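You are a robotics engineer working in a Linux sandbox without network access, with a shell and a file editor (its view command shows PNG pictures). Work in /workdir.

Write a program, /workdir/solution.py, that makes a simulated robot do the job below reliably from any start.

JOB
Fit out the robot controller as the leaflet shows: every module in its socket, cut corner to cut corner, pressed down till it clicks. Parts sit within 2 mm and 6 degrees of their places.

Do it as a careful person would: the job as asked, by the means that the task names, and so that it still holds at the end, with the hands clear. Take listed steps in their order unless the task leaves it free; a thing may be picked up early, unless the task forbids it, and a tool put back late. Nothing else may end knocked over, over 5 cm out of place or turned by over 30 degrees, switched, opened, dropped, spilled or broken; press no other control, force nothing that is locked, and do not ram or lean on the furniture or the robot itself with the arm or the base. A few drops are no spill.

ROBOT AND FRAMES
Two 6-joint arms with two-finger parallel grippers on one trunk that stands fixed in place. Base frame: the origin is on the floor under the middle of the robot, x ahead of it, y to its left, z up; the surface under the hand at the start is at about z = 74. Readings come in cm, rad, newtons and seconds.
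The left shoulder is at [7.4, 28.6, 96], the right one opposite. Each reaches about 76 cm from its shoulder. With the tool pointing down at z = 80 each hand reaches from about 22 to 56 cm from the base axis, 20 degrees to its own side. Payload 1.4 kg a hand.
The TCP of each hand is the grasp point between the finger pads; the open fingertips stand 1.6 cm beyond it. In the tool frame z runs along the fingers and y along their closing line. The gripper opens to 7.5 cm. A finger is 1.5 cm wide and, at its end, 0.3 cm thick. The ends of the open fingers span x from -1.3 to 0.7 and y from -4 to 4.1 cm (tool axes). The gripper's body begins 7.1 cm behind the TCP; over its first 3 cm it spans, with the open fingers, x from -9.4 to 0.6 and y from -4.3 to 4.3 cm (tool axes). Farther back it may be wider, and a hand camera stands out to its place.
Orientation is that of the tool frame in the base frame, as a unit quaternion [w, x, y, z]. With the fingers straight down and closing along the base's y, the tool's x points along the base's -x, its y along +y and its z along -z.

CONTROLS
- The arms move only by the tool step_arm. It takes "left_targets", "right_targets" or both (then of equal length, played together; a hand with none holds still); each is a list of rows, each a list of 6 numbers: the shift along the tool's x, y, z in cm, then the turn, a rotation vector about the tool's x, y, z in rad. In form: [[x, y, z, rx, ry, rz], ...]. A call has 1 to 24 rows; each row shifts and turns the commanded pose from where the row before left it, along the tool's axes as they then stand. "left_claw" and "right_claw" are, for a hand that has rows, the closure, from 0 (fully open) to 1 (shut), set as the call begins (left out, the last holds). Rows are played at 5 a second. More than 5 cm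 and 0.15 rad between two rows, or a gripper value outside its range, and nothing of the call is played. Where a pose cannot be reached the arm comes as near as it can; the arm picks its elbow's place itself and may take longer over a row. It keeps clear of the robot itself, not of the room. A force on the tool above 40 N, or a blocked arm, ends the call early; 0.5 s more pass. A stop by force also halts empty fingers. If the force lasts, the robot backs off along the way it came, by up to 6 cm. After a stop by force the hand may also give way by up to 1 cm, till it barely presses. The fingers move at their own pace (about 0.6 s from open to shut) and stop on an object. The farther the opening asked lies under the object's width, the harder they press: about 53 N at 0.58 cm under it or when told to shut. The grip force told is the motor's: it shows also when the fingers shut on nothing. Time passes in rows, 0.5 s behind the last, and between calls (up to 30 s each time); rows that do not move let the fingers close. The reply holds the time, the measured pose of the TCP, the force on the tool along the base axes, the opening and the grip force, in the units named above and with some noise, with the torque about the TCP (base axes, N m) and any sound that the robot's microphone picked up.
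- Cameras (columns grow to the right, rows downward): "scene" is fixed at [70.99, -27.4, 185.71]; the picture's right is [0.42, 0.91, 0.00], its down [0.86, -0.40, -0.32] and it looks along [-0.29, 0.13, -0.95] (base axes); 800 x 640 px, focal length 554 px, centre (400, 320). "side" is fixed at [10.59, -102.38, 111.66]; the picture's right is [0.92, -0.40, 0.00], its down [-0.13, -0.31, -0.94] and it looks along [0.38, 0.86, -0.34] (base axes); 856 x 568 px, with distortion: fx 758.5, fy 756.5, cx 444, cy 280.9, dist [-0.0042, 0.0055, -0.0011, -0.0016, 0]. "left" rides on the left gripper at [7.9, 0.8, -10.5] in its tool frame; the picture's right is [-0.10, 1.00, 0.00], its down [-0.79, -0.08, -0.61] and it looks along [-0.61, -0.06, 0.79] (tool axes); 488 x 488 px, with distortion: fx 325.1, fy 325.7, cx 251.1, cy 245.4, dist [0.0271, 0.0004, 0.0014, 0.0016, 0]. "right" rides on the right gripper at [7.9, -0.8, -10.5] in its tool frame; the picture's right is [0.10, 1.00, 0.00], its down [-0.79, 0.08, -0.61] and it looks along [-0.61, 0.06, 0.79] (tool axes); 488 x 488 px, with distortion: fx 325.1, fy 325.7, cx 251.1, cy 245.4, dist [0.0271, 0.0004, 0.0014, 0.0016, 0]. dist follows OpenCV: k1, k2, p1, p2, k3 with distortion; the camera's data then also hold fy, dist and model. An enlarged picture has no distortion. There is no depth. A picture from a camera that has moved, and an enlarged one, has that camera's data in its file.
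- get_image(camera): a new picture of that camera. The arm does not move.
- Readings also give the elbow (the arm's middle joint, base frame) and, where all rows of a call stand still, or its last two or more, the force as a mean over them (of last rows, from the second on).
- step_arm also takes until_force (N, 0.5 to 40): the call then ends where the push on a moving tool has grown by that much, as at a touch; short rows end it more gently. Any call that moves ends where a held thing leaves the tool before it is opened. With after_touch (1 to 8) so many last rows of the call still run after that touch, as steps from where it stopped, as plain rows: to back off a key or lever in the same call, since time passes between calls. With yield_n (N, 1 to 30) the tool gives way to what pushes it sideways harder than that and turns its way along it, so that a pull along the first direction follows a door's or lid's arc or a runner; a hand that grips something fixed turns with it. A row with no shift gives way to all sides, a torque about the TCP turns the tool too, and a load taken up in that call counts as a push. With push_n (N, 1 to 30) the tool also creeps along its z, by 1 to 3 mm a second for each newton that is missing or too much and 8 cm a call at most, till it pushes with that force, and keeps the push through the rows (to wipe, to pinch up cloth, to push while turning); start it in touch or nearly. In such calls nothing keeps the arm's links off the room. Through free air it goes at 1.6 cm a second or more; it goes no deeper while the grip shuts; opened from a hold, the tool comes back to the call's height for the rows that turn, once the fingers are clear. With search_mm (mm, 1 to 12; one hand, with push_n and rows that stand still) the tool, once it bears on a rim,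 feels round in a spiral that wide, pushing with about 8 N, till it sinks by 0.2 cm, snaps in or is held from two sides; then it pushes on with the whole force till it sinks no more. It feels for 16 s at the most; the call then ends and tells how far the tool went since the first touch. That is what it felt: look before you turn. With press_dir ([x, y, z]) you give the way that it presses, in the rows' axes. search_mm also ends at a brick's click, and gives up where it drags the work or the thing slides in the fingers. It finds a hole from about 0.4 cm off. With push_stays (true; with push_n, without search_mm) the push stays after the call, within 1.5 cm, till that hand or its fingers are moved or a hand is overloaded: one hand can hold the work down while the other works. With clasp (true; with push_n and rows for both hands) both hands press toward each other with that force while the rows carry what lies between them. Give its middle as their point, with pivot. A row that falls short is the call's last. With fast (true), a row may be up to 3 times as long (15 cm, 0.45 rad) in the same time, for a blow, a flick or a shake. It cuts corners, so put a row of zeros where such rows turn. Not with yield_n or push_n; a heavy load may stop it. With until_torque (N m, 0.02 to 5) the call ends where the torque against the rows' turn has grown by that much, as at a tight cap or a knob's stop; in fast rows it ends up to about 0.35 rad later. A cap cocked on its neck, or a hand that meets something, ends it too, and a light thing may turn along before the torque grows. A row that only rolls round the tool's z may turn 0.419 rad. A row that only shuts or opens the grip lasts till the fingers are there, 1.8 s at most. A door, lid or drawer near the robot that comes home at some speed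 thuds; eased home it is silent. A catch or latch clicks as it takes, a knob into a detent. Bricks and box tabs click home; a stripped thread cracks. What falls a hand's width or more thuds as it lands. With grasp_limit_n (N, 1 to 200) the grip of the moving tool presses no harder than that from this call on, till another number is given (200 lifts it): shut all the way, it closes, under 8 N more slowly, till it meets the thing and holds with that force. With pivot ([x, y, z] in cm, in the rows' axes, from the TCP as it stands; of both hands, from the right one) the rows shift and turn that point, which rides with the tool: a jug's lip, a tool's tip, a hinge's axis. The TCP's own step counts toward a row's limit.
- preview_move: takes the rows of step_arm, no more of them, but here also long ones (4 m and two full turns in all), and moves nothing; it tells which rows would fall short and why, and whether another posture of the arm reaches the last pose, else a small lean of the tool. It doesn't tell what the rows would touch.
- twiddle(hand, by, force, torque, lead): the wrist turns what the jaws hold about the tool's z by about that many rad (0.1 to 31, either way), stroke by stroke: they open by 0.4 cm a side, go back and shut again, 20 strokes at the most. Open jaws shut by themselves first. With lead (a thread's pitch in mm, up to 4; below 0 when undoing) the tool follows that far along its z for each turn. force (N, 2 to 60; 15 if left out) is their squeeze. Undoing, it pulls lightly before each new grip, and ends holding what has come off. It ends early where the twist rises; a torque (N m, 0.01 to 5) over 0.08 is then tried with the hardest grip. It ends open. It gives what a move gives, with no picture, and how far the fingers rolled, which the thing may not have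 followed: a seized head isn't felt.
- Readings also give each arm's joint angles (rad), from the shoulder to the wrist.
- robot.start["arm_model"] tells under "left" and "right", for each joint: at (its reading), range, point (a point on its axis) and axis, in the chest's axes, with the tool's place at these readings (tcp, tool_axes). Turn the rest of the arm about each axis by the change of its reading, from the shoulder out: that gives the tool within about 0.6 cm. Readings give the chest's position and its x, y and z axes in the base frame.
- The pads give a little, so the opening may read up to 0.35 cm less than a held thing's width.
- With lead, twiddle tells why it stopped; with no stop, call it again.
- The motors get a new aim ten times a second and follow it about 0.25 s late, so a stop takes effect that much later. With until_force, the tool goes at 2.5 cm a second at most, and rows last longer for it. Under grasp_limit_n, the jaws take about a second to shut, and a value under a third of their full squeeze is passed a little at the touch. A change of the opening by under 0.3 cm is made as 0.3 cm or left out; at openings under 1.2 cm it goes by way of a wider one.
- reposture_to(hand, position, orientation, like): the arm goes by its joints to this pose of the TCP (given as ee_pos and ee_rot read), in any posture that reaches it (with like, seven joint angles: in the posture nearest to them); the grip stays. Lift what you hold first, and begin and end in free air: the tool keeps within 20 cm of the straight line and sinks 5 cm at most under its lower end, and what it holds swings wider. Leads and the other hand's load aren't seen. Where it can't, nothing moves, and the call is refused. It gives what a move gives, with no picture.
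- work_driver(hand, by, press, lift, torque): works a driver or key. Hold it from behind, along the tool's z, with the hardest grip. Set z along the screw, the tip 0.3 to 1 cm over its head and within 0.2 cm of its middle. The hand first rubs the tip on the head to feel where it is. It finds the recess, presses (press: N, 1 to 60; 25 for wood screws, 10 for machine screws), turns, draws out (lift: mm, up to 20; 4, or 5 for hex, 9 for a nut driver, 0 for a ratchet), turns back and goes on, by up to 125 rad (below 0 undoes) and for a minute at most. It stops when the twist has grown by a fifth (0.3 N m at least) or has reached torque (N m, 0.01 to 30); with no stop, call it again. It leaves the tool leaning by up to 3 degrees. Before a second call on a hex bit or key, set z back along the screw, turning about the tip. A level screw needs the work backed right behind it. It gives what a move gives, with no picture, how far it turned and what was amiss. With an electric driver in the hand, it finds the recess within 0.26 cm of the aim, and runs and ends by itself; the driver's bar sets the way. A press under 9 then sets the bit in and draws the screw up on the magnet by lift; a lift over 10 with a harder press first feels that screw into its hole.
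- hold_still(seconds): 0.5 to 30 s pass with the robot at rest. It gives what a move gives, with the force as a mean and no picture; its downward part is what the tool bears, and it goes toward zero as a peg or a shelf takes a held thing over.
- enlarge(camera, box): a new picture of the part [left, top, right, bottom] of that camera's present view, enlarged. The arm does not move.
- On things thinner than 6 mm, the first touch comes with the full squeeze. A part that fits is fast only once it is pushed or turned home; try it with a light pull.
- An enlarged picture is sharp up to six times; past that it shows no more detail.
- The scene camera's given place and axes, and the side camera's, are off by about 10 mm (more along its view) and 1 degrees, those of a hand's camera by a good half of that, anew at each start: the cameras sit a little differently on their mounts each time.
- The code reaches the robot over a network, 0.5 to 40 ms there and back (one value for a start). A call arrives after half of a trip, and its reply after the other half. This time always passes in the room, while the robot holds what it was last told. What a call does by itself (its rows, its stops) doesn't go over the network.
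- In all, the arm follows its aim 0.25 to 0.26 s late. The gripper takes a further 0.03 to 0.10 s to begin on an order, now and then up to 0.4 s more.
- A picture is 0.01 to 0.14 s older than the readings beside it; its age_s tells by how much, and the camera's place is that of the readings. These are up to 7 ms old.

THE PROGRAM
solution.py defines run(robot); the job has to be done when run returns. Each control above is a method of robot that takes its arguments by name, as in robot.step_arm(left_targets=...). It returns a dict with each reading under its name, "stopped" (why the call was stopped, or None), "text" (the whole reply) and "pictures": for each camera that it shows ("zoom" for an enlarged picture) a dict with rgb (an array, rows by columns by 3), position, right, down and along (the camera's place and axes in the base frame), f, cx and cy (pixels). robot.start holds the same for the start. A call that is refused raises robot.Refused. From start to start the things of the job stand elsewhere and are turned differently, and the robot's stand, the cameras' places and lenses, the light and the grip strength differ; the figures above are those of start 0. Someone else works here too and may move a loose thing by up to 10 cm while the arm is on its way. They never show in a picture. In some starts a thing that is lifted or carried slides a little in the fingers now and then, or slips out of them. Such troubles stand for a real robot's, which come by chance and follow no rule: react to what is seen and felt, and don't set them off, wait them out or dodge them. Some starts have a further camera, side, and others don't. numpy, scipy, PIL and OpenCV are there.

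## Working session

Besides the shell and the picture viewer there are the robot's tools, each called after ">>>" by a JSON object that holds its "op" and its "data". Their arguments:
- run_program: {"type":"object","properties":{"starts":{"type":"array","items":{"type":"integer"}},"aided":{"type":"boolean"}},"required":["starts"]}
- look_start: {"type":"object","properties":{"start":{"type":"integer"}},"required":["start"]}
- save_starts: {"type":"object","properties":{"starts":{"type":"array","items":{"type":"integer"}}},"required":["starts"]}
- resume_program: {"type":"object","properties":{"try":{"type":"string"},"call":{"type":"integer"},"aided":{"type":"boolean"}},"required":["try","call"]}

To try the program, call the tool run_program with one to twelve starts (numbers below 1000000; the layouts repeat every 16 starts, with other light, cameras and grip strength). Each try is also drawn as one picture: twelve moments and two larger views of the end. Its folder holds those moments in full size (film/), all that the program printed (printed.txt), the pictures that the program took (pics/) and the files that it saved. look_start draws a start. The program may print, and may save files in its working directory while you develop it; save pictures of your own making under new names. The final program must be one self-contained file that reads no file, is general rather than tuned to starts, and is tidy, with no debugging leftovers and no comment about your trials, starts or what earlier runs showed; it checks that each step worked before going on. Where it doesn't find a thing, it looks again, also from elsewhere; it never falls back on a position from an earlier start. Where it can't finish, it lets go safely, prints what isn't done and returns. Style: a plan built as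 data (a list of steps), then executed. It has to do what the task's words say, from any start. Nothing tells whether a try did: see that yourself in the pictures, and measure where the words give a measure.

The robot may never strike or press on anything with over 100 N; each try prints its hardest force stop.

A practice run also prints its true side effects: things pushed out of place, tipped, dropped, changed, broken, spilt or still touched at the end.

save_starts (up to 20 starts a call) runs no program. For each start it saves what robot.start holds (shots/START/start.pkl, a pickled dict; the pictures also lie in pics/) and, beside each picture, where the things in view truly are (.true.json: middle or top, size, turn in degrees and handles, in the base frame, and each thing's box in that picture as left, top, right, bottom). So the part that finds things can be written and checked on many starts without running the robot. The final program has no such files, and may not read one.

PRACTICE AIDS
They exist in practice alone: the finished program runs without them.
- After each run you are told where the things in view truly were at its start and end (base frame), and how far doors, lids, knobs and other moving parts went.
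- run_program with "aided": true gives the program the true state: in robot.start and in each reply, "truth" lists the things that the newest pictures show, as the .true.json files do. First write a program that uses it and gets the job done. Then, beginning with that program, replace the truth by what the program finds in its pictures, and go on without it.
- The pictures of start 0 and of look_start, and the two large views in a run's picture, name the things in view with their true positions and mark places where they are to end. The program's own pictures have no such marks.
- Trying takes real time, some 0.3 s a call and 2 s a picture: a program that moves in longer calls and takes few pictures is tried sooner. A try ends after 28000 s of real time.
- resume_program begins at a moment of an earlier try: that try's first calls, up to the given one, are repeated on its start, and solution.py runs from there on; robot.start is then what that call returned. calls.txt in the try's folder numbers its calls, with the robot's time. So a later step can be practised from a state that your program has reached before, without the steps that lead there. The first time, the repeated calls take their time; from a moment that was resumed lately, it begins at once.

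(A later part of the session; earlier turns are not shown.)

View /workdir/v/sc0.png

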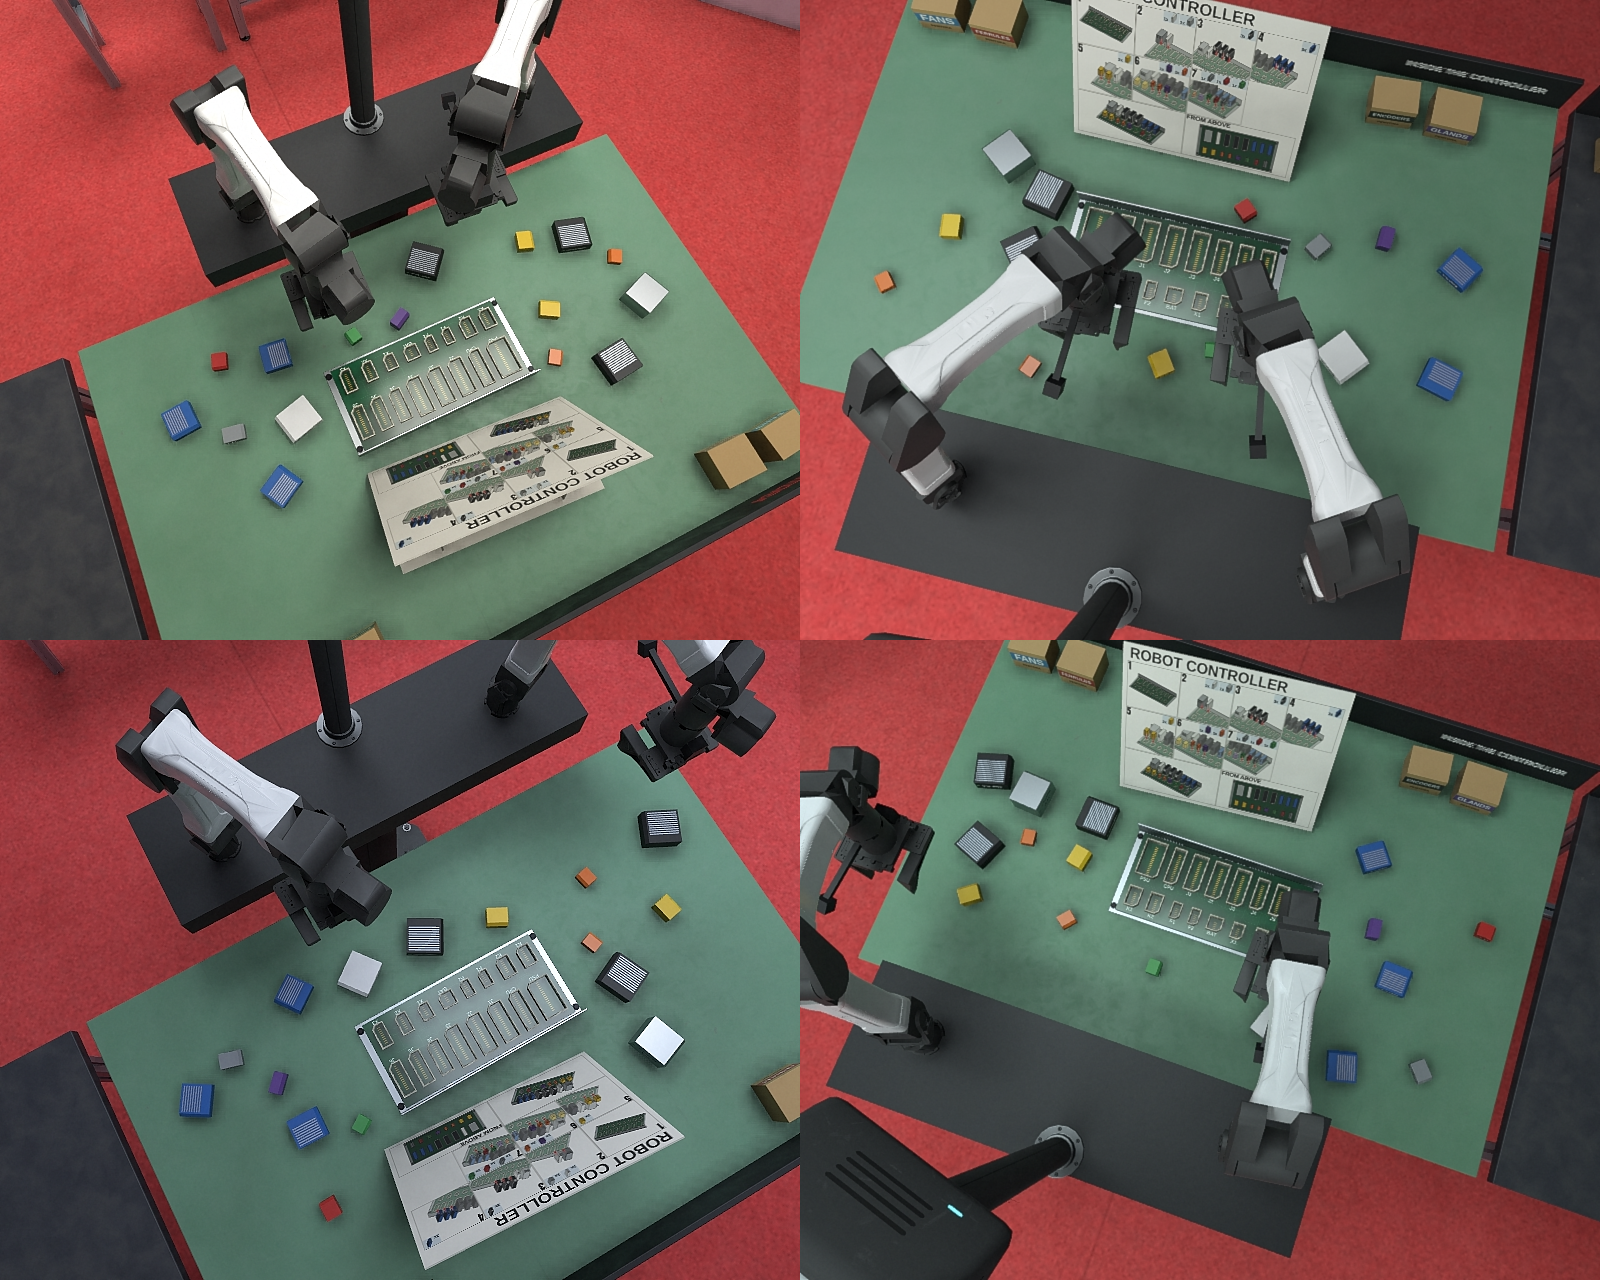

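View /workdir/v/sc1.png

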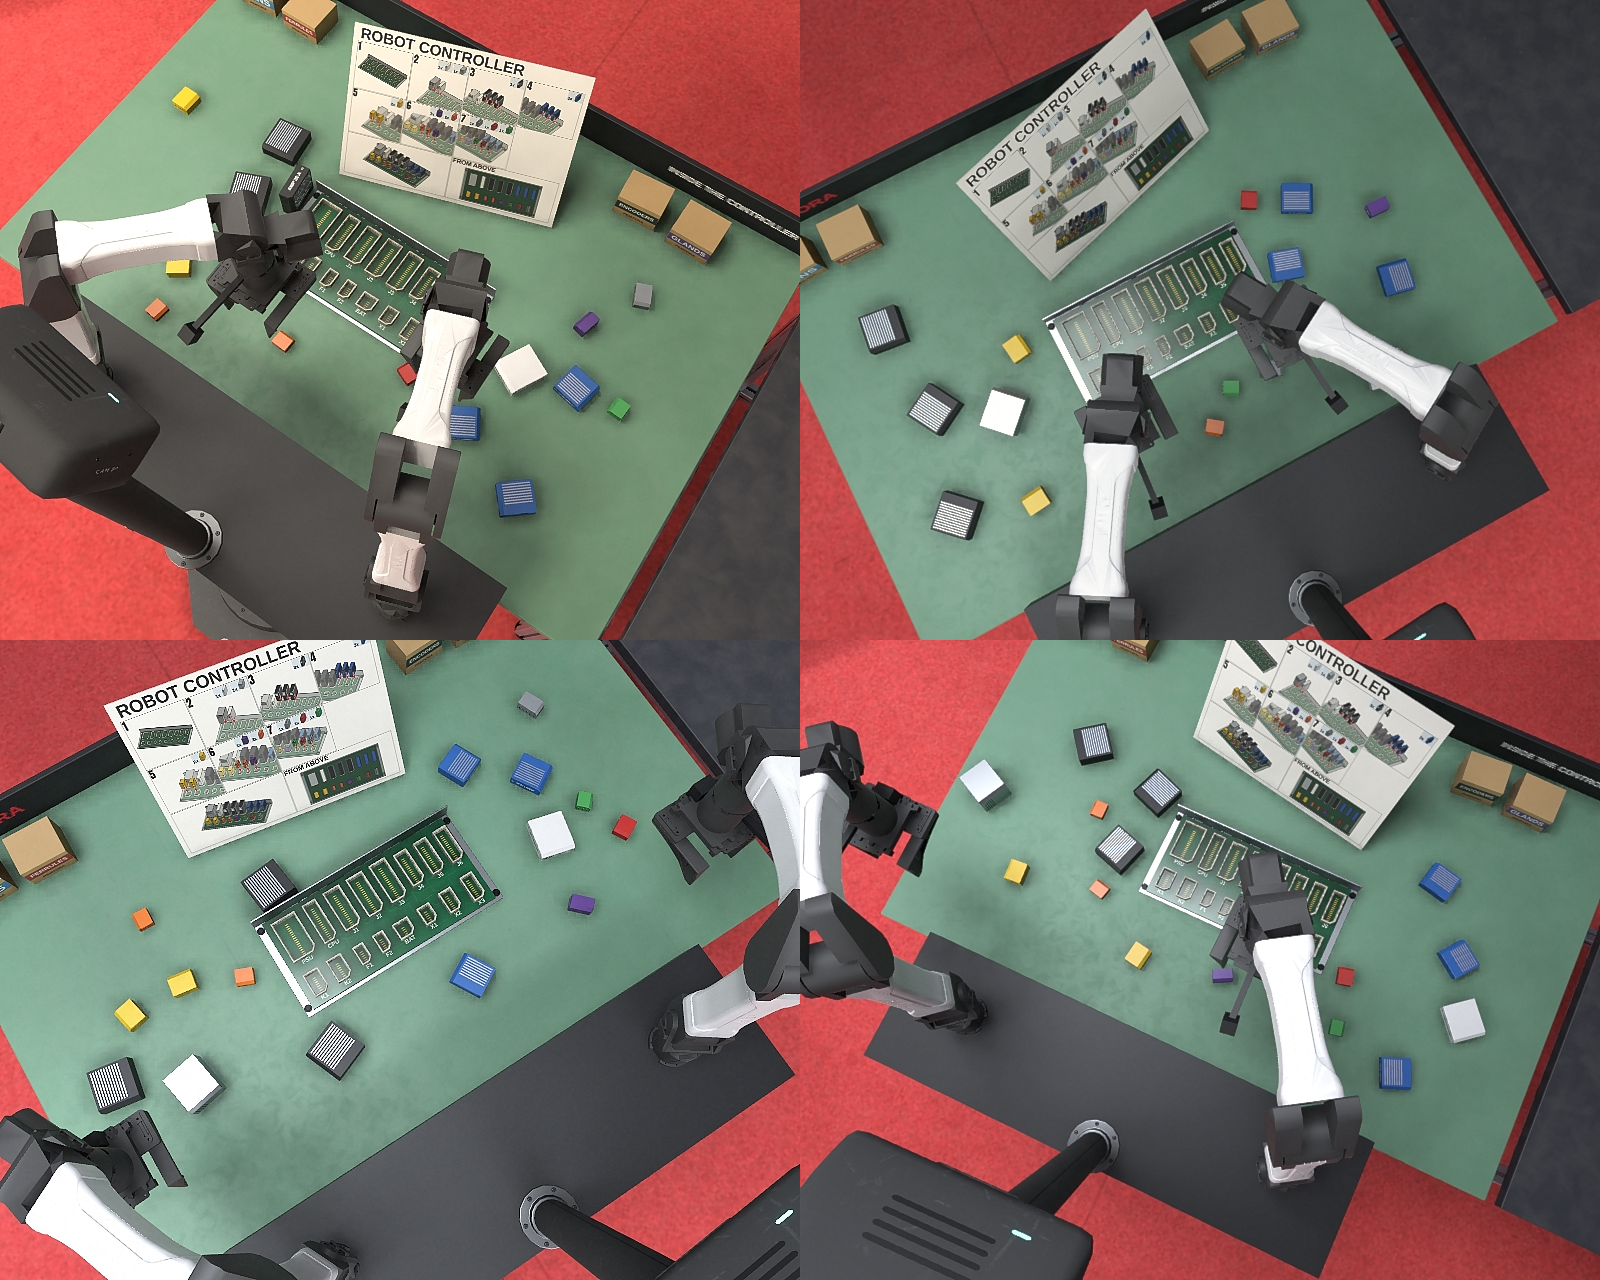

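View /workdir/v/sc2.png

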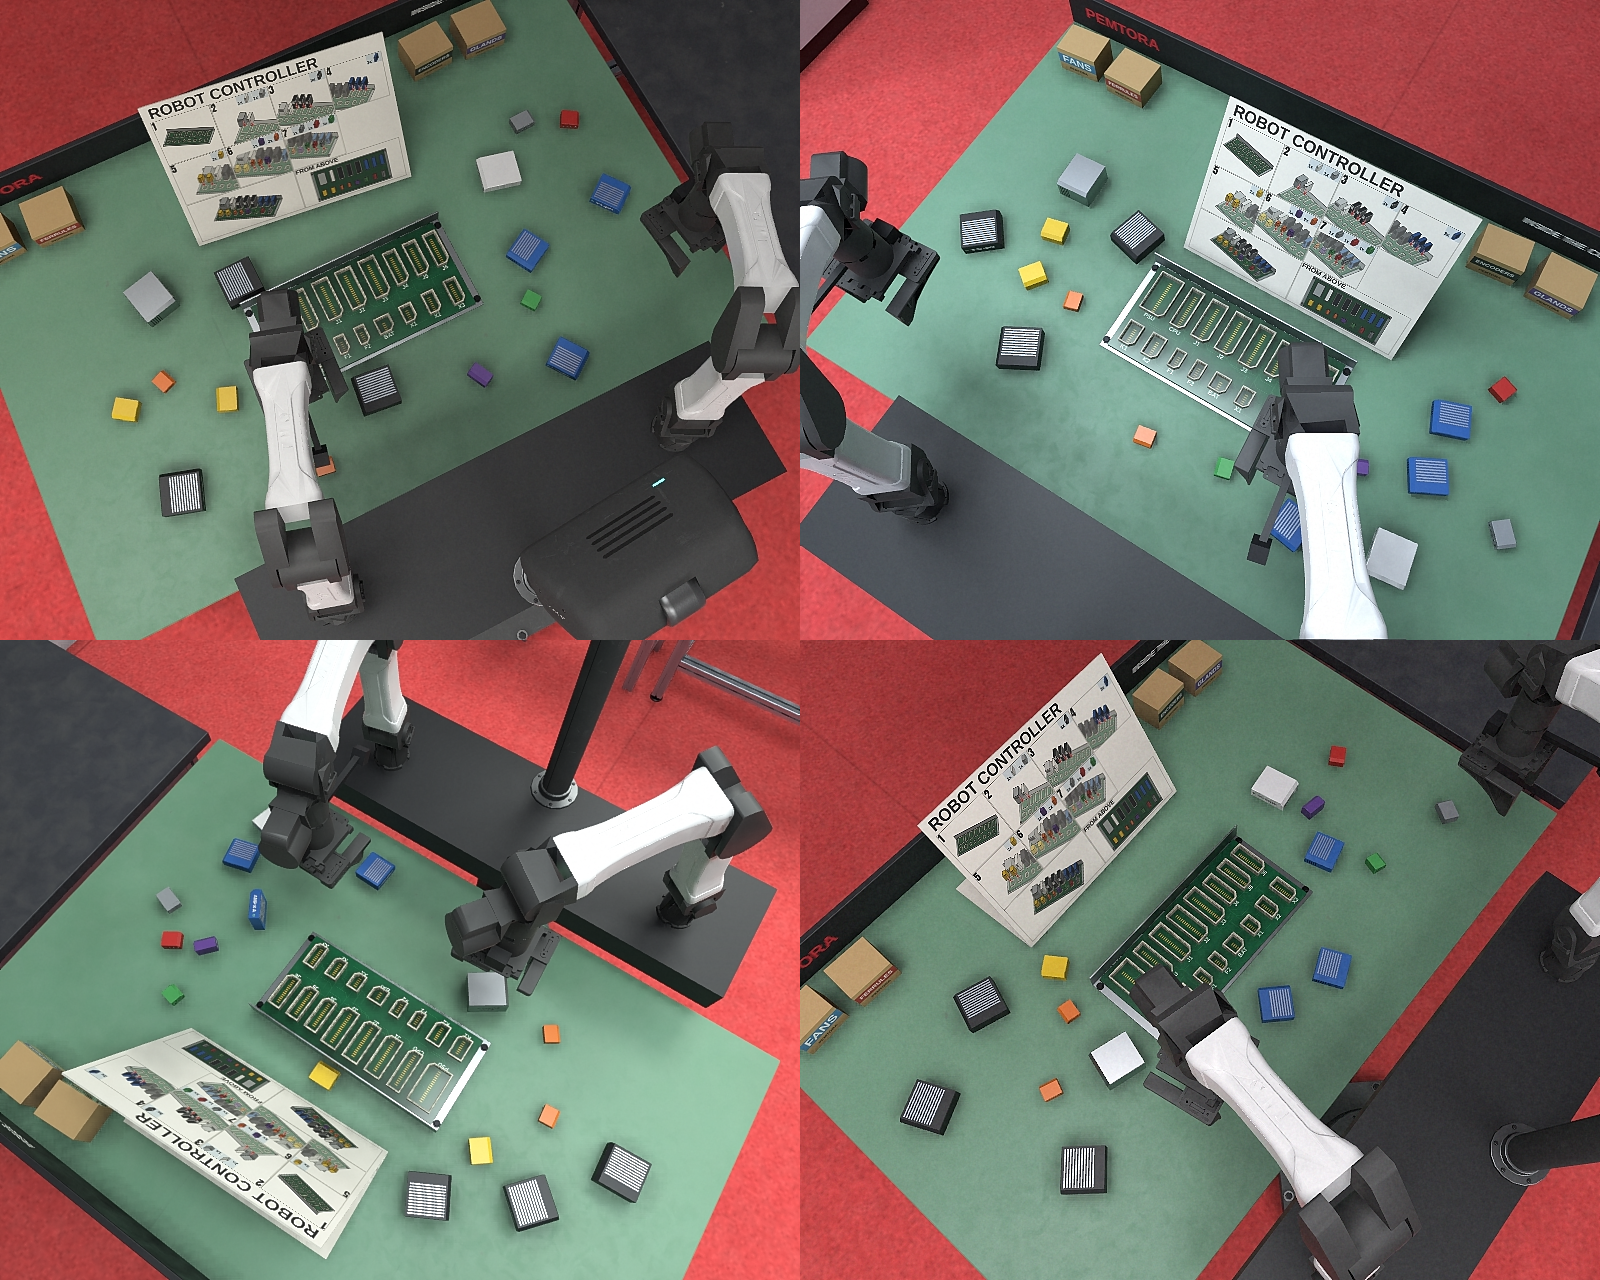

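View /workdir/v/sc3.png

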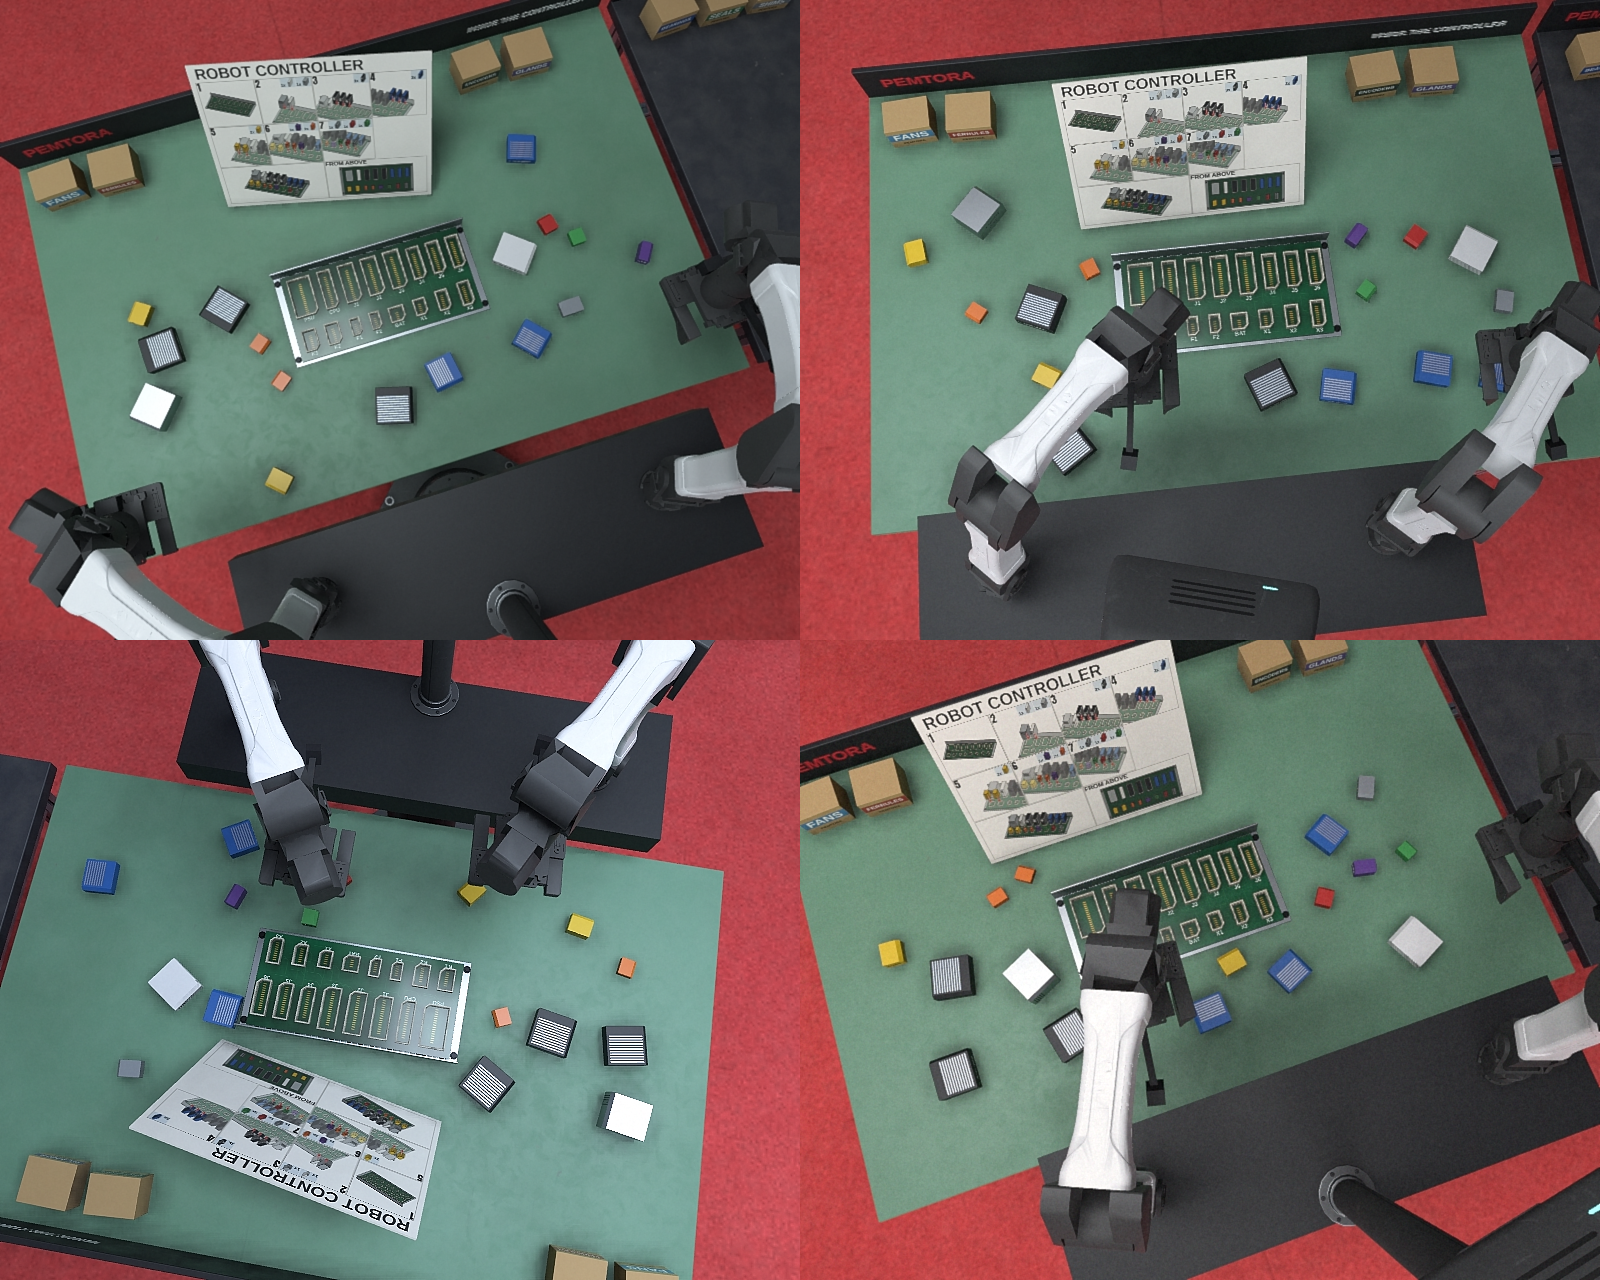

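```bash
cd /workdir; python3 -c "
import json,glob,pickle
import numpy as np
from collections import defaultdict
R=defaultdict(list)
for s in range(16):
    T={}
    for f in glob.glob(f'shots/{s}/pics/*.true.json'):
        for t in json.load(open(f))['things']:
            T[(t['name'],tuple(t['centre']))]=t
    d=pickle.load(open(f'shots/{s}/start.pkl','rb'))
    print(s,len(T),d['left_ee_pos'],d['right_ee_pos'],d['chest position'],d['arm_model']['left']['point'][0],min(t['foot_top_z'][0] for t in T.values()), d['pictures']['scene']['position'], d['pictures']['scene']['f'], d['pictures']['left']['f'],d['pictures']['left']['rgb'].shape,d['pictures']['side']['position'])
    for t in T.values():
        R[t['name']].append(t['centre'])
        if t.get('tilt')!=90 or abs(t['foot_top_z'][1]-t['foot_top_z'][0]-t['size'][0])>.15: print('   ',t)
for k,v in R.items():
    v=np.array(v);print(k,len(v),v.min(0),v.max(0))
"
```

```text
0 16 [26.8, 4.99, 101.04] [31.99, -23.14, 97.0] [0.01, 0.01, 95.99] [6.0, 30.0, -4.09] 74.0 [ 70.99 -27.4  185.71] 554.0 325.1 (488, 488, 3) [  10.59 -102.38  111.66]
1 16 [31.32, 11.41, 97.0] [30.49, -13.38, 96.96] [0.01, 0.0, 96.01] [6.0, 30.0, -4.09] 74.0 [ 17.55  -7.52 197.34] 695.7 325.1 (488, 488, 3) [  1.63  98.4  127.1 ]
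    {'name': 'large amplifier', 'centre': [38.0, 21.5, 77.5], 'size': [2.6, 7.2, 7.0], 'yaw': 45.0, 'tilt': 0, 'foot_top_z': [74.0, 81.0], 'box': [312, 131, 403, 219]}
2 16 [28.45, 43.11, 96.83] [27.63, -18.84, 103.1] [0.0, 0.03, 95.98] [6.0, 30.0, -4.09] 74.0 [ 60.18 -21.22 195.34] 628.6 325.1 (488, 488, 3) [ -0.92 -91.25 119.37]
3 16 [29.19, 41.62, 96.78] [29.83, -25.8, 97.02] [-0.0, 0.02, 95.99] [6.0, 30.0, -4.09] 74.0 [ 14.68 -20.62 198.26] 618.4 325.1 (488, 488, 3) [  -1.1  -139.91  136.85]
4 16 [25.55, 9.44, 100.89] [34.4, -19.09, 96.95] [-0.0, 0.01, 96.01] [6.0, 30.0, -4.09] 74.0 [ -0.33 -35.31 222.4 ] 879.2 325.1 (488, 488, 3) [ 58.44 -94.99 115.87]
    {'name': 'large amplifier', 'centre': [56.0, 26.8, 77.5], 'size': [2.6, 7.2, 7.0], 'yaw': -83.0, 'tilt': 0, 'foot_top_z': [74.0, 81.0]}
5 16 [30.44, 13.54, 97.01] [30.41, -13.85, 97.02] [0.0, -0.0, 96.0] [6.0, 30.0, -4.09] 74.0 [ 26.74   5.01 230.13] 834.8 325.1 (488, 488, 3) [ 33.65 -99.26 116.12]
6 16 [27.07, 44.83, 96.69] [24.97, -47.53, 96.94] [0.0, -0.01, 95.99] [6.0, 30.0, -4.09] 74.0 [ 20.17  11.05 195.91] 714.2 325.1 (488, 488, 3) [ 32.19 102.03 117.48]
7 16 [24.01, 48.98, 96.95] [31.38, -11.32, 99.42] [-0.01, 0.01, 96.0] [6.0, 30.0, -4.09] 74.0 [ 17.56  -8.98 194.43] 602.4 325.1 (488, 488, 3) [ 94.61  85.12 115.5 ]
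8 16 [33.34, 21.12, 96.99] [27.7, -44.47, 96.87] [0.01, -0.02, 96.01] [6.0, 30.0, -4.09] 74.0 [  8.1   18.66 228.05] 879.2 325.1 (488, 488, 3) [ 20.45 103.6  107.9 ]
9 16 [25.28, 47.25, 96.95] [30.93, -12.54, 97.0] [-0.01, 0.0, 95.99] [6.0, 30.0, -4.09] 74.0 [ 16.77 -10.84 188.55] 694.1 325.1 (488, 488, 3) [ 13.5  -87.84 115.77]
10 16 [31.89, 9.93, 96.96] [32.55, -22.25, 97.02] [-0.0, -0.0, 96.02] [6.0, 30.0, -4.09] 74.0 [ 70.71  15.86 185.06] 616.9 325.1 (488, 488, 3) [ -3.51 -94.17 108.16]
    {'name': 'small amplifier', 'centre': [44.0, -35.5, 76.8], 'size': [2.0, 6.0, 5.6], 'yaw': -56.0, 'tilt': 0, 'foot_top_z': [74.0, 79.6]}
11 16 [32.83, 21.77, 96.97] [27.72, -44.37, 96.91] [0.01, -0.01, 96.0] [6.0, 30.0, -4.09] 74.0 [ 26.21  37.24 188.5 ] 684.5 325.1 (488, 488, 3) [ 23.91 101.7  112.7 ]
12 16 [23.04, 48.92, 97.69] [28.54, -42.88, 96.91] [-0.0, -0.01, 96.01] [6.0, 30.0, -4.09] 74.0 [ 25.97   9.45 194.04] 617.8 325.1 (488, 488, 3) [ 24.85 104.09 107.86]
13 16 [26.67, 6.0, 99.54] [23.4, -49.45, 96.88] [0.0, 0.0, 96.0] [6.0, 30.0, -4.09] 74.0 [  3.8   -2.05 226.9 ] 879.2 325.1 (488, 488, 3) [  50.51 -106.65  123.2 ]
14 16 [28.97, 16.39, 103.08] [30.91, -12.72, 97.01] [-0.0, 0.02, 96.0] [6.0, 30.0, -4.09] 74.0 [ 66.89   6.03 193.44] 655.4 325.1 (488, 488, 3) [ 27.88 124.9  140.93]
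15 16 [27.26, 19.29, 102.83] [29.38, -40.64, 96.46] [0.01, -0.01, 96.0] [6.0, 30.0, -4.09] 74.0 [ 16.44  15.08 191.69] 657.8 325.1 (488, 488, 3) [ 26.58 104.27 131.04]
power supply 16 [33.8  9.4 76. ] [76.6 52.6 76. ]
processor module 16 [ 22.4 -56.4  75. ] [ 65.4 -19.1  75. ]
large amplifier 48 [ 26.3 -16.   75.3] [76.6 55.6 77.5]
small amplifier 48 [ 23.7 -59.4  75. ] [76.5 10.  76.8]
safety relay 32 [26.4 -6.6 75.1] [71.7 60.8 75.1]
fuse carrier 32 [23.1  1.3 74.7] [71.2 55.2 74.7]
backup battery 16 [ 29.5 -48.1  75.2] [64.9 -7.5 75.2]
green terminal block 16 [ 32.7 -47.4  74.9] [65.9 -3.1 74.9]
red terminal block 16 [ 29.6 -64.3  74.9] [73.  -5.8 74.9]
grey terminal block 16 [ 30.6 -60.   74.9] [ 74.8 -13.   74.9]
```

```bash
cd /workdir; cat > solution.py <<'E'
import numpy as np, pickle, time, os, sys
def run(robot):
    print(os.getcwd(), [a for a in dir(robot) if not a.startswith('_')])
    print(robot.start.get('truth'))
    out=[]
    def z(c,b):
        r=robot.enlarge(camera=c,box=b); out.append(r)
        p=r['pictures']; 
        print(r['text'][:600], {k:{a:(b if a!='rgb' else b.shape) for a,b in v.items()} for k,v in p.items()})
    z('scene',[100,50,420,250])
    z('scene',[130,80,280,200])
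    z('scene',[260,50,410,170])
    z('scene',[290,130,410,220])
    z('scene',[250,210,490,370])
    z('scene',[350,210,490,330])
    z('scene',[480,90,640,220])
    z('scene',[450,220,610,390])
    z('scene',[100,250,270,430])
    pickle.dump(out,open('out.pkl','wb'))
E
```

```text
(no output)
```

>>> {"op": "run_program", "data": {"starts": [8], "aided": true}}

```text
start 8: the program ran to its end; ended at 0 s after 9 calls; force stops 0; side effects: none; picture: runs/002_start8/film.png
truly, at the start (base frame, cm): power supply middle [68.3, 39.0, 76.0], turned -17.0 degrees; processor module middle [62.9, -29.5, 75.0], turned -119.0 degrees; large amplifier middle [35.2, 9.7, 75.3], turned -113.0 degrees; small amplifier middle [46.5, -26.8, 75.0], turned -75.0 degrees; large amplifier middle [34.0, 47.5, 75.3], turned 146.0 degrees; small amplifier middle [49.5, -46.3, 75.0], turned 23.0 degrees; large amplifier middle [64.2, 23.4, 75.3], turned -16.0 degrees; small amplifier middle [25.3, -23.6, 75.0], turned 21.0 degrees; safety relay middle [45.5, 34.1, 75.1], turned -122.0 degrees; fuse carrier middle [53.6, 43.0, 74.7], turned 102.0 degrees; safety relay middle [51.7, 50.8, 75.1], turned -46.0 degrees; fuse carrier middle [27.2, 23.6, 74.7], turned 161.0 degrees; backup battery middle [29.5, -8.1, 75.2], turned -69.0 degrees; green terminal block middle [37.7, -22.9, 74.9], turned -69.0 degrees; red terminal block middle [66.5, -47.0, 74.9], turned 37.0 degrees; grey terminal block middle [70.2, -38.6, 74.9], turned 62.0 degrees
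truly, at the end (base frame, cm): power supply middle [68.3, 39.0, 76.0], turned -17.0 degrees; processor module middle [62.9, -29.5, 75.0], turned -119.0 degrees; large amplifier middle [35.2, 9.7, 75.3], turned -113.0 degrees; small amplifier middle [46.5, -26.8, 75.0], turned -75.0 degrees; large amplifier middle [34.0, 47.5, 75.3], turned 146.0 degrees; small amplifier middle [49.5, -46.3, 75.0], turned 23.0 degrees; large amplifier middle [64.2, 23.4, 75.3], turned -16.0 degrees; small amplifier middle [25.3, -23.6, 75.0], turned 21.0 degrees; safety relay middle [45.5, 34.1, 75.1], turned -122.0 degrees; fuse carrier middle [53.6, 43.0, 74.7], turned 102.0 degrees; safety relay middle [51.7, 50.8, 75.1], turned -46.0 degrees; fuse carrier middle [27.2, 23.6, 74.7], turned 161.0 degrees; backup battery middle [29.5, -8.1, 75.2], turned -69.0 degrees; green terminal block middle [37.7, -22.9, 74.9], turned -69.0 degrees; red terminal block middle [66.5, -47.0, 74.9], turned 37.0 degrees; grey terminal block middle [70.2, -38.6, 74.9], turned 62.0 degrees
 it has an f, cx and cy of its own {'zoom': {'position': array([  8.1 ,  18.66, 228.05]), 'right': array([-0.4424, -0.8968,  0.    ]), 'down': array([-0.8649,  0.4267, -0.2644]), 'along': array([ 0.2371, -0.117 , -0.9644]), 'f': 4689.0, 'cx': 1440.0, 'cy': 1280.0, 'age_s': 0.047, 'rgb': (640, 800, 3)}}
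5.33 times; it has an f, cx and cy of its own {'zoom': {'position': array([  8.1 ,  18.66, 228.05]), 'right': array([-0.4424, -0.8968,  0.    ]), 'down': array([-0.8649,  0.4267, -0.2644]), 'along': array([ 0.2371, -0.117 , -0.9644]), 'f': 4689.0, 'cx': 746.7, 'cy': 1440.0, 'age_s': 0.021, 'rgb': (640, 800, 3)}}
6.67 times; it has an f, cx and cy of its own {'zoom': {'position': array([  8.1 ,  18.66, 228.05]), 'right': array([-0.4424, -0.8968,  0.    ]), 'down': array([-0.8649,  0.4267, -0.2644]), 'along': array([ 0.2371, -0.117 , -0.9644]), 'f': 5861.3, 'cx': 733.3, 'cy': 1286.7, 'age_s': 0.027, 'rgb': (640, 800, 3)}}
3.33 times; it has an f, cx and cy of its own {'zoom': {'position': array([  8.1 ,  18.66, 228.05]), 'right': array([-0.4424, -0.8968,  0.    ]), 'down': array([-0.8649,  0.4267, -0.2644]), 'along': array([ 0.2371, -0.117 , -0.9644]), 'f': 2930.6, 'cx': 500.0, 'cy': 420.0, 'age_s': 0.034, 'rgb': (640, 800, 3)}}
5.33 times; it has an f, cx and cy of its own {'zoom': {'position': array([  8.1 ,  18.66, 228.05]), 'right': array([-0.4424, -0.8968,  0.    ]), 'down': array([-0.8649,  0.4267, -0.2644]), 'along': array([ 0.2371, -0.117 , -0.9644]), 'f': 4689.0, 'cx': 293.3, 'cy': 586.7, 'age_s': 0.031, 'rgb': (640, 800, 3)}}
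4.92 times; it has an f, cx and cy of its own {'zoom': {'position': array([  8.1 ,  18.66, 228.05]), 'right': array([-0.4424, -0.8968,  0.    ]), 'down': array([-0.8649,  0.4267, -0.2644]), 'along': array([ 0.2371, -0.117 , -0.9644]), 'f': 4328.3, 'cx': -387.7, 'cy': 1132.3, 'age_s': 0.037, 'rgb': (640, 800, 3)}}
3.76 times; it has an f, cx and cy of its own {'zoom': {'position': array([  8.1 ,  18.66, 228.05]), 'right': array([-0.4424, -0.8968,  0.    ]), 'down': array([-0.8649,  0.4267, -0.2644]), 'along': array([ 0.2371, -0.117 , -0.9644]), 'f': 3309.9, 'cx': -89.4, 'cy': 376.5, 'age_s': 0.034, 'rgb': (640, 800, 3)}}
3.56 times; it has an f, cx and cy of its own {'zoom': {'position': array([  8.1 ,  18.66, 228.05]), 'right': array([-0.4424, -0.8968,  0.    ]), 'down': array([-0.8649,  0.4267, -0.2644]), 'along': array([ 0.2371, -0.117 , -0.9644]), 'f': 3126.0, 'cx': 1164.4, 'cy': 248.9, 'age_s': 0.041, 'rgb': (640, 800, 3)}}
```

```bash
cd /workdir; ls -R runs/002_start8 | head -60; head -c 1500 runs/002_start8/printed.txt; cat runs/002_start8/calls.txt
```

```text
runs/002_start8:
calls.txt
film
film.png
out.pkl
pics
printed.txt
solution.py

runs/002_start8/film:
00_0s.png
01_0s.png
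02_0s.png
03_0s.png
04_0s.png
05_0s.png
06_0s.png
07_0s.png
08_0s.png
09_0s.png
10_0s.png
11_0s.png

runs/002_start8/pics:
000_left.json
000_left.png
000_right.json
000_right.png
000_scene.json
000_scene.png
000_side.json
000_side.png
001_zoom.json
001_zoom.png
002_zoom.json
002_zoom.png
003_zoom.json
003_zoom.png
004_zoom.json
004_zoom.png
005_zoom.json
005_zoom.png
006_zoom.json
006_zoom.png
007_zoom.json
007_zoom.png
008_zoom.json
008_zoom.png
009_zoom.json
009_zoom.png
/workdir/runs/002_start8 ['Refused', 'start']
[{'name': 'power supply', 'centre': [68.3, 39.0, 76.0], 'size': [4.0, 7.2, 6.4], 'yaw': -17.0, 'tilt': 90, 'foot_top_z': [74.0, 78.0]}, {'name': 'processor module', 'centre': [62.9, -29.5, 75.0], 'size': [2.0, 7.2, 6.4], 'yaw': -119.0, 'tilt': 90, 'foot_top_z': [74.0, 76.0]}, {'name': 'large amplifier', 'centre': [35.2, 9.7, 75.3], 'size': [2.6, 7.2, 7.0], 'yaw': -113.0, 'tilt': 90, 'foot_top_z': [74.0, 76.6]}, {'name': 'small amplifier', 'centre': [46.5, -26.8, 75.0], 'size': [2.0, 6.0, 5.6], 'yaw': -75.0, 'tilt': 90, 'foot_top_z': [74.0, 76.0]}, {'name': 'large amplifier', 'centre': [34.0, 47.5, 75.3], 'size': [2.6, 7.2, 7.0], 'yaw': 146.0, 'tilt': 90, 'foot_top_z': [74.0, 76.6]}, {'name': 'small amplifier', 'centre': [49.5, -46.3, 75.0], 'size': [2.0, 6.0, 5.6], 'yaw': 23.0, 'tilt': 90, 'foot_top_z': [74.0, 76.0]}, {'name': 'large amplifier', 'centre': [64.2, 23.4, 75.3], 'size': [2.6, 7.2, 7.0], 'yaw': -16.0, 'tilt': 90, 'foot_top_z': [74.0, 76.6]}, {'name': 'small amplifier', 'centre': [25.3, -23.6, 75.0], 'size': [2.0, 6.0, 5.6], 'yaw': 21.0, 'tilt': 90, 'foot_top_z': [74.0, 76.0]}, {'name': 'safety relay', 'centre': [45.5, 34.1, 75.1], 'size': [2.2, 3.6, 4.2], 'yaw': -122.0, 'tilt': 90, 'foot_top_z': [74.0, 76.2]}, {'name': 'fuse carrier', 'centre':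 [53.6, 43.0, 74.7], 'size': [1.4, 2.8, 3.2], 'yaw': 102.0, 'tilt': 90, 'foot_top_z': [74.0, 75.4]}, {'name': 'safety relay', 'centre': [51.7, 50.8, 75.1], 'size': [2.2, 3.6, 4.21 0.1 s enlarge
2 0.1 s enlarge
3 0.1 s enlarge
4 0.2 s enlarge
5 0.2 s enlarge
6 0.3 s enlarge
7 0.3 s enlarge
8 0.3 s enlarge
9 0.4 s enlarge
```

View /workdir/runs/002_start8/pics/001_zoom.png

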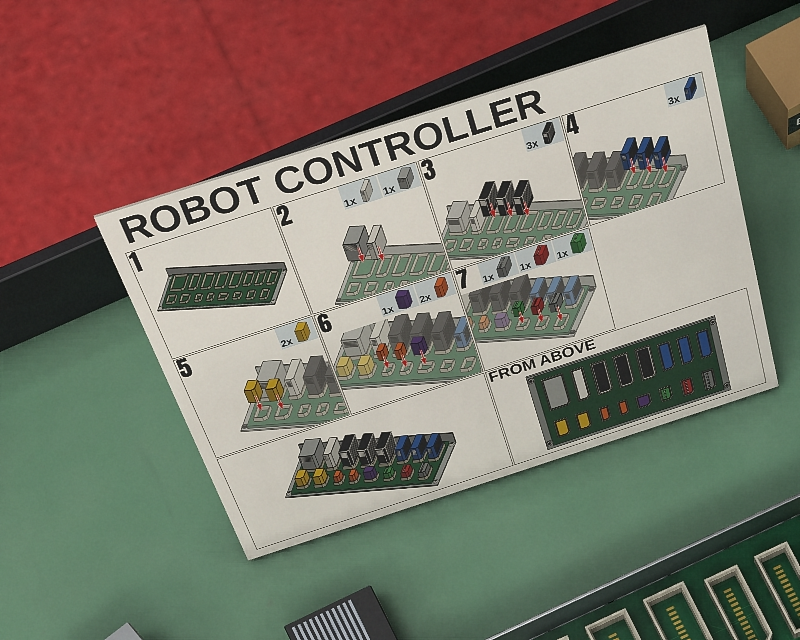

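View /workdir/runs/002_start8/pics/003_zoom.png

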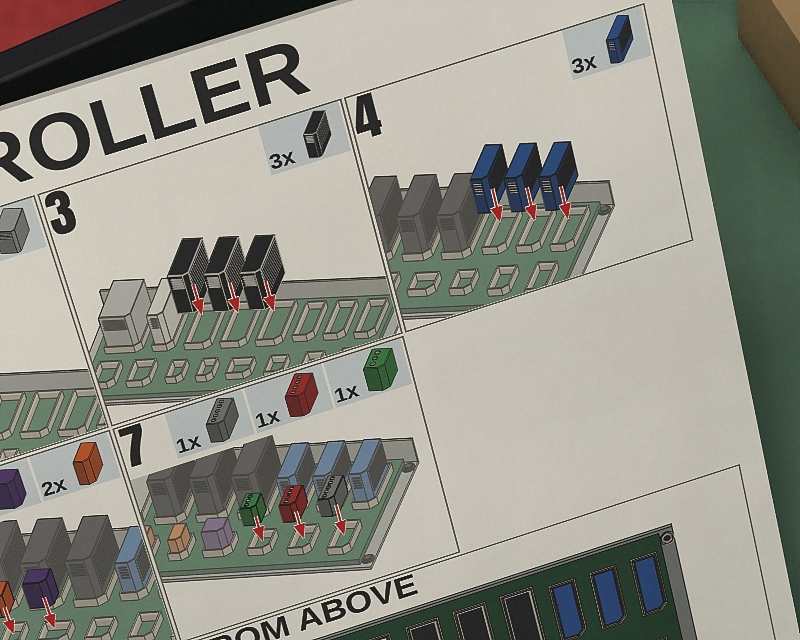

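View /workdir/runs/002_start8/pics/004_zoom.png

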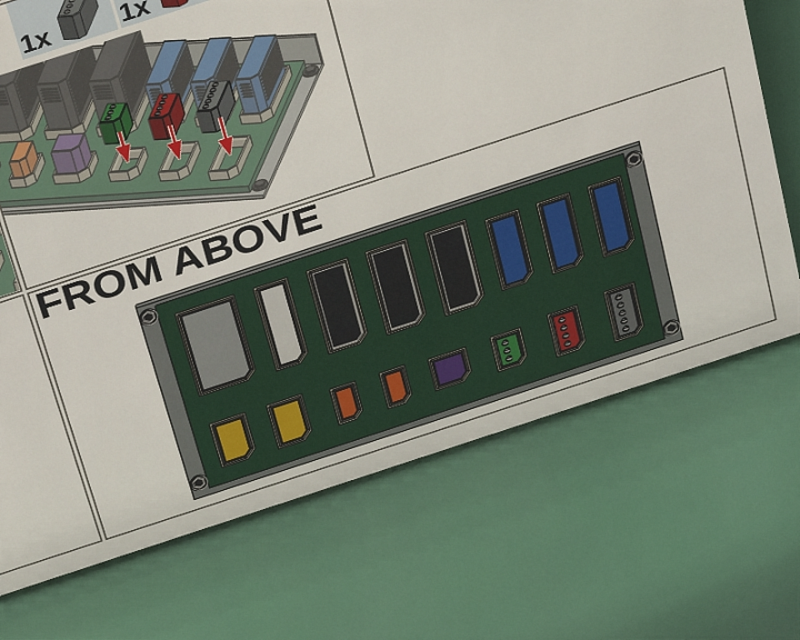

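View /workdir/runs/002_start8/pics/006_zoom.png

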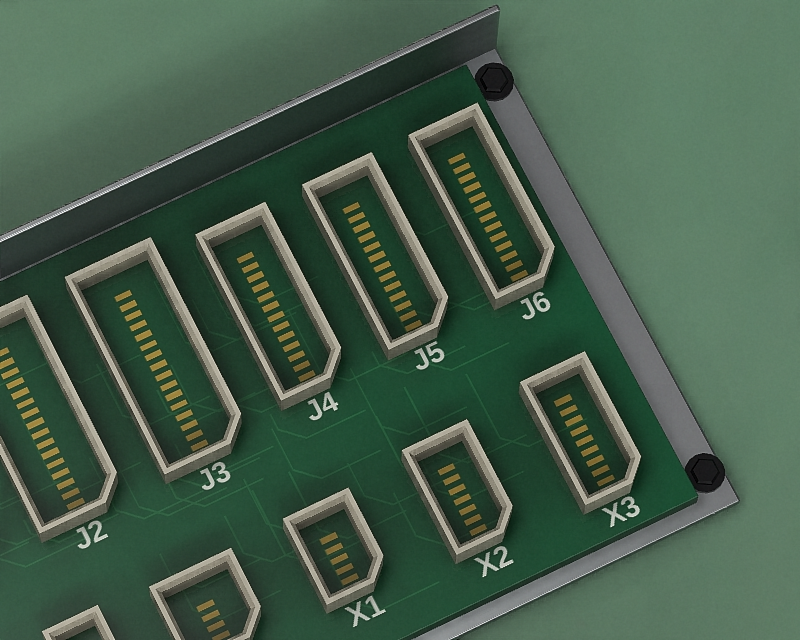

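View /workdir/runs/002_start8/pics/007_zoom.png

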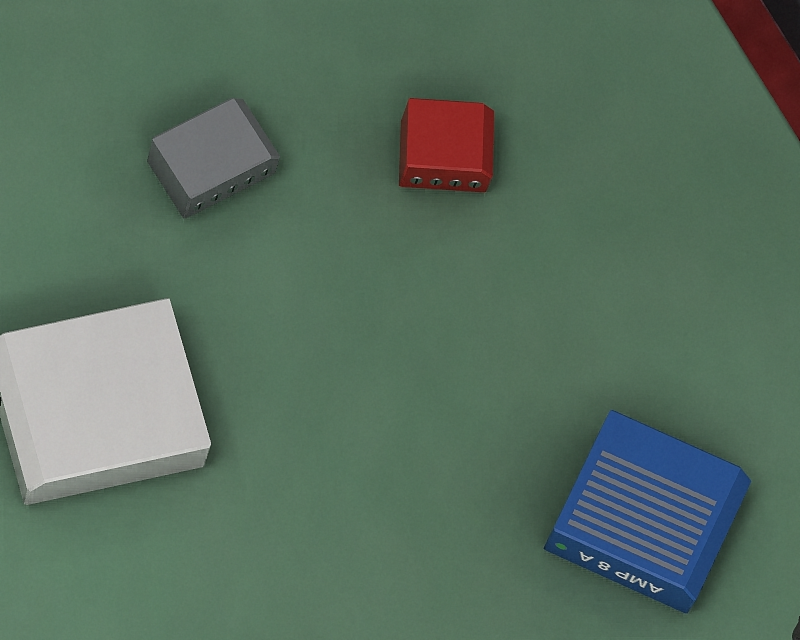

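View /workdir/runs/002_start8/pics/009_zoom.png

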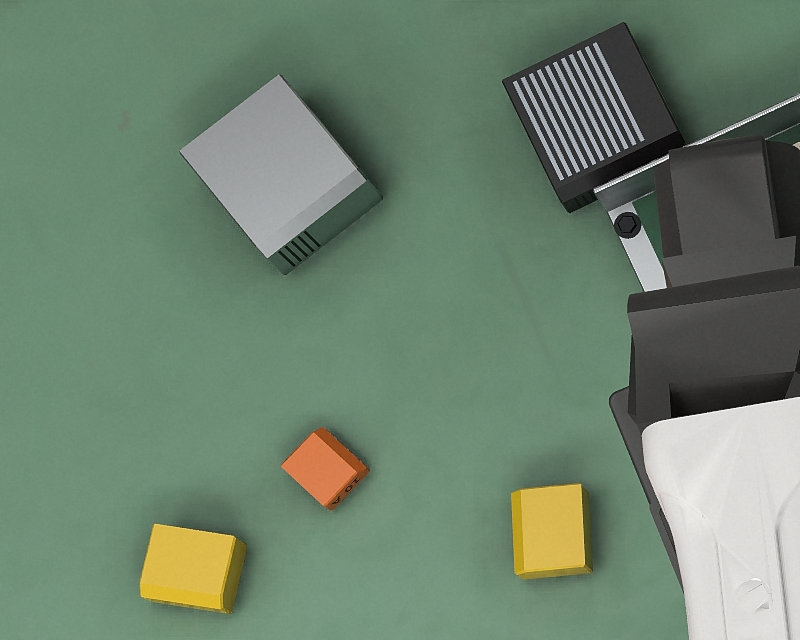

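```bash
cd /workdir; python3 -c "
import pickle,numpy as np
from scipy.spatial.transform import Rotation as Ro
np.set_printoptions(precision=3,suppress=True,linewidth=150)
def zero(m,q0):
    P=np.array(m['point']);A=np.array(m['axis']);at=np.array(m['at'])
    R=np.eye(3);t=np.zeros(3);PP=[];AA=[]
    for i in range(7):
        if i==2: continue
        a=R@A[i];a/=np.linalg.norm(a);p=R@P[i]+t;PP.append(p);AA.append(a)
        r=Ro.from_rotvec(a*(q0[i]-at[i])).as_matrix()
        R=r@R;t=r@(t-p)+p
    return np.array(PP),np.array(AA),R@m['tcp']+t,R@np.array(m['tool_axes']).T
for h in ['left','right']:
    Z=[]
    for s in range(16):
        d=pickle.load(open(f'shots/{s}/start.pkl','rb'))
        Z.append(zero(d['arm_model'][h],[0,0,0,np.pi/2,np.pi/2,np.pi/2,0]))
    for k in range(4):
        a=np.array([z[k] for z in Z]);print(h,k);print(a.mean(0),a.std(0).max())
"
```

```text
left 0
[[ 6.    30.    -4.09 ]
 [ 8.001 29.998  0.   ]
 [ 8.001 29.996 26.4  ]
 [32.501 29.996 32.399]
 [36.451 29.999 25.   ]
 [32.501 30.    21.469]] 0.004329275688982411
left 1
[[ 0.  0. -1.]
 [ 0.  1.  0.]
 [ 0.  1.  0.]
 [ 0.  1.  0.]
 [ 1. -0. -0.]
 [-0.  0.  1.]] 9.664456488408025e-05
left 2
[28.101 30.     8.37 ] 0.004011807703334969
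left 3
[[-1. -0.  0.]
 [-0.  1. -0.]
 [-0. -0. -1.]] 9.007400301106632e-05
right 0
[[  6.    -30.     -4.09 ]
 [  8.001 -29.998  -0.   ]
 [  8.    -29.998  26.4  ]
 [ 32.5   -29.997  32.4  ]
 [ 36.45  -29.999  25.   ]
 [ 32.501 -30.     21.47 ]] 0.0038580110593839007
right 1
[[ 0.  0.  1.]
 [-0.  1.  0.]
 [-0.  1.  0.]
 [-0.  1.  0.]
 [-1. -0.  0.]
 [-0. -0. -1.]] 0.00010570120852227243
right 2
[ 28.1   -30.      8.369] 0.003770822356868249
right 3
[[-1.  0. -0.]
 [ 0.  1. -0.]
 [ 0. -0. -1.]] 9.014034794807865e-05
```

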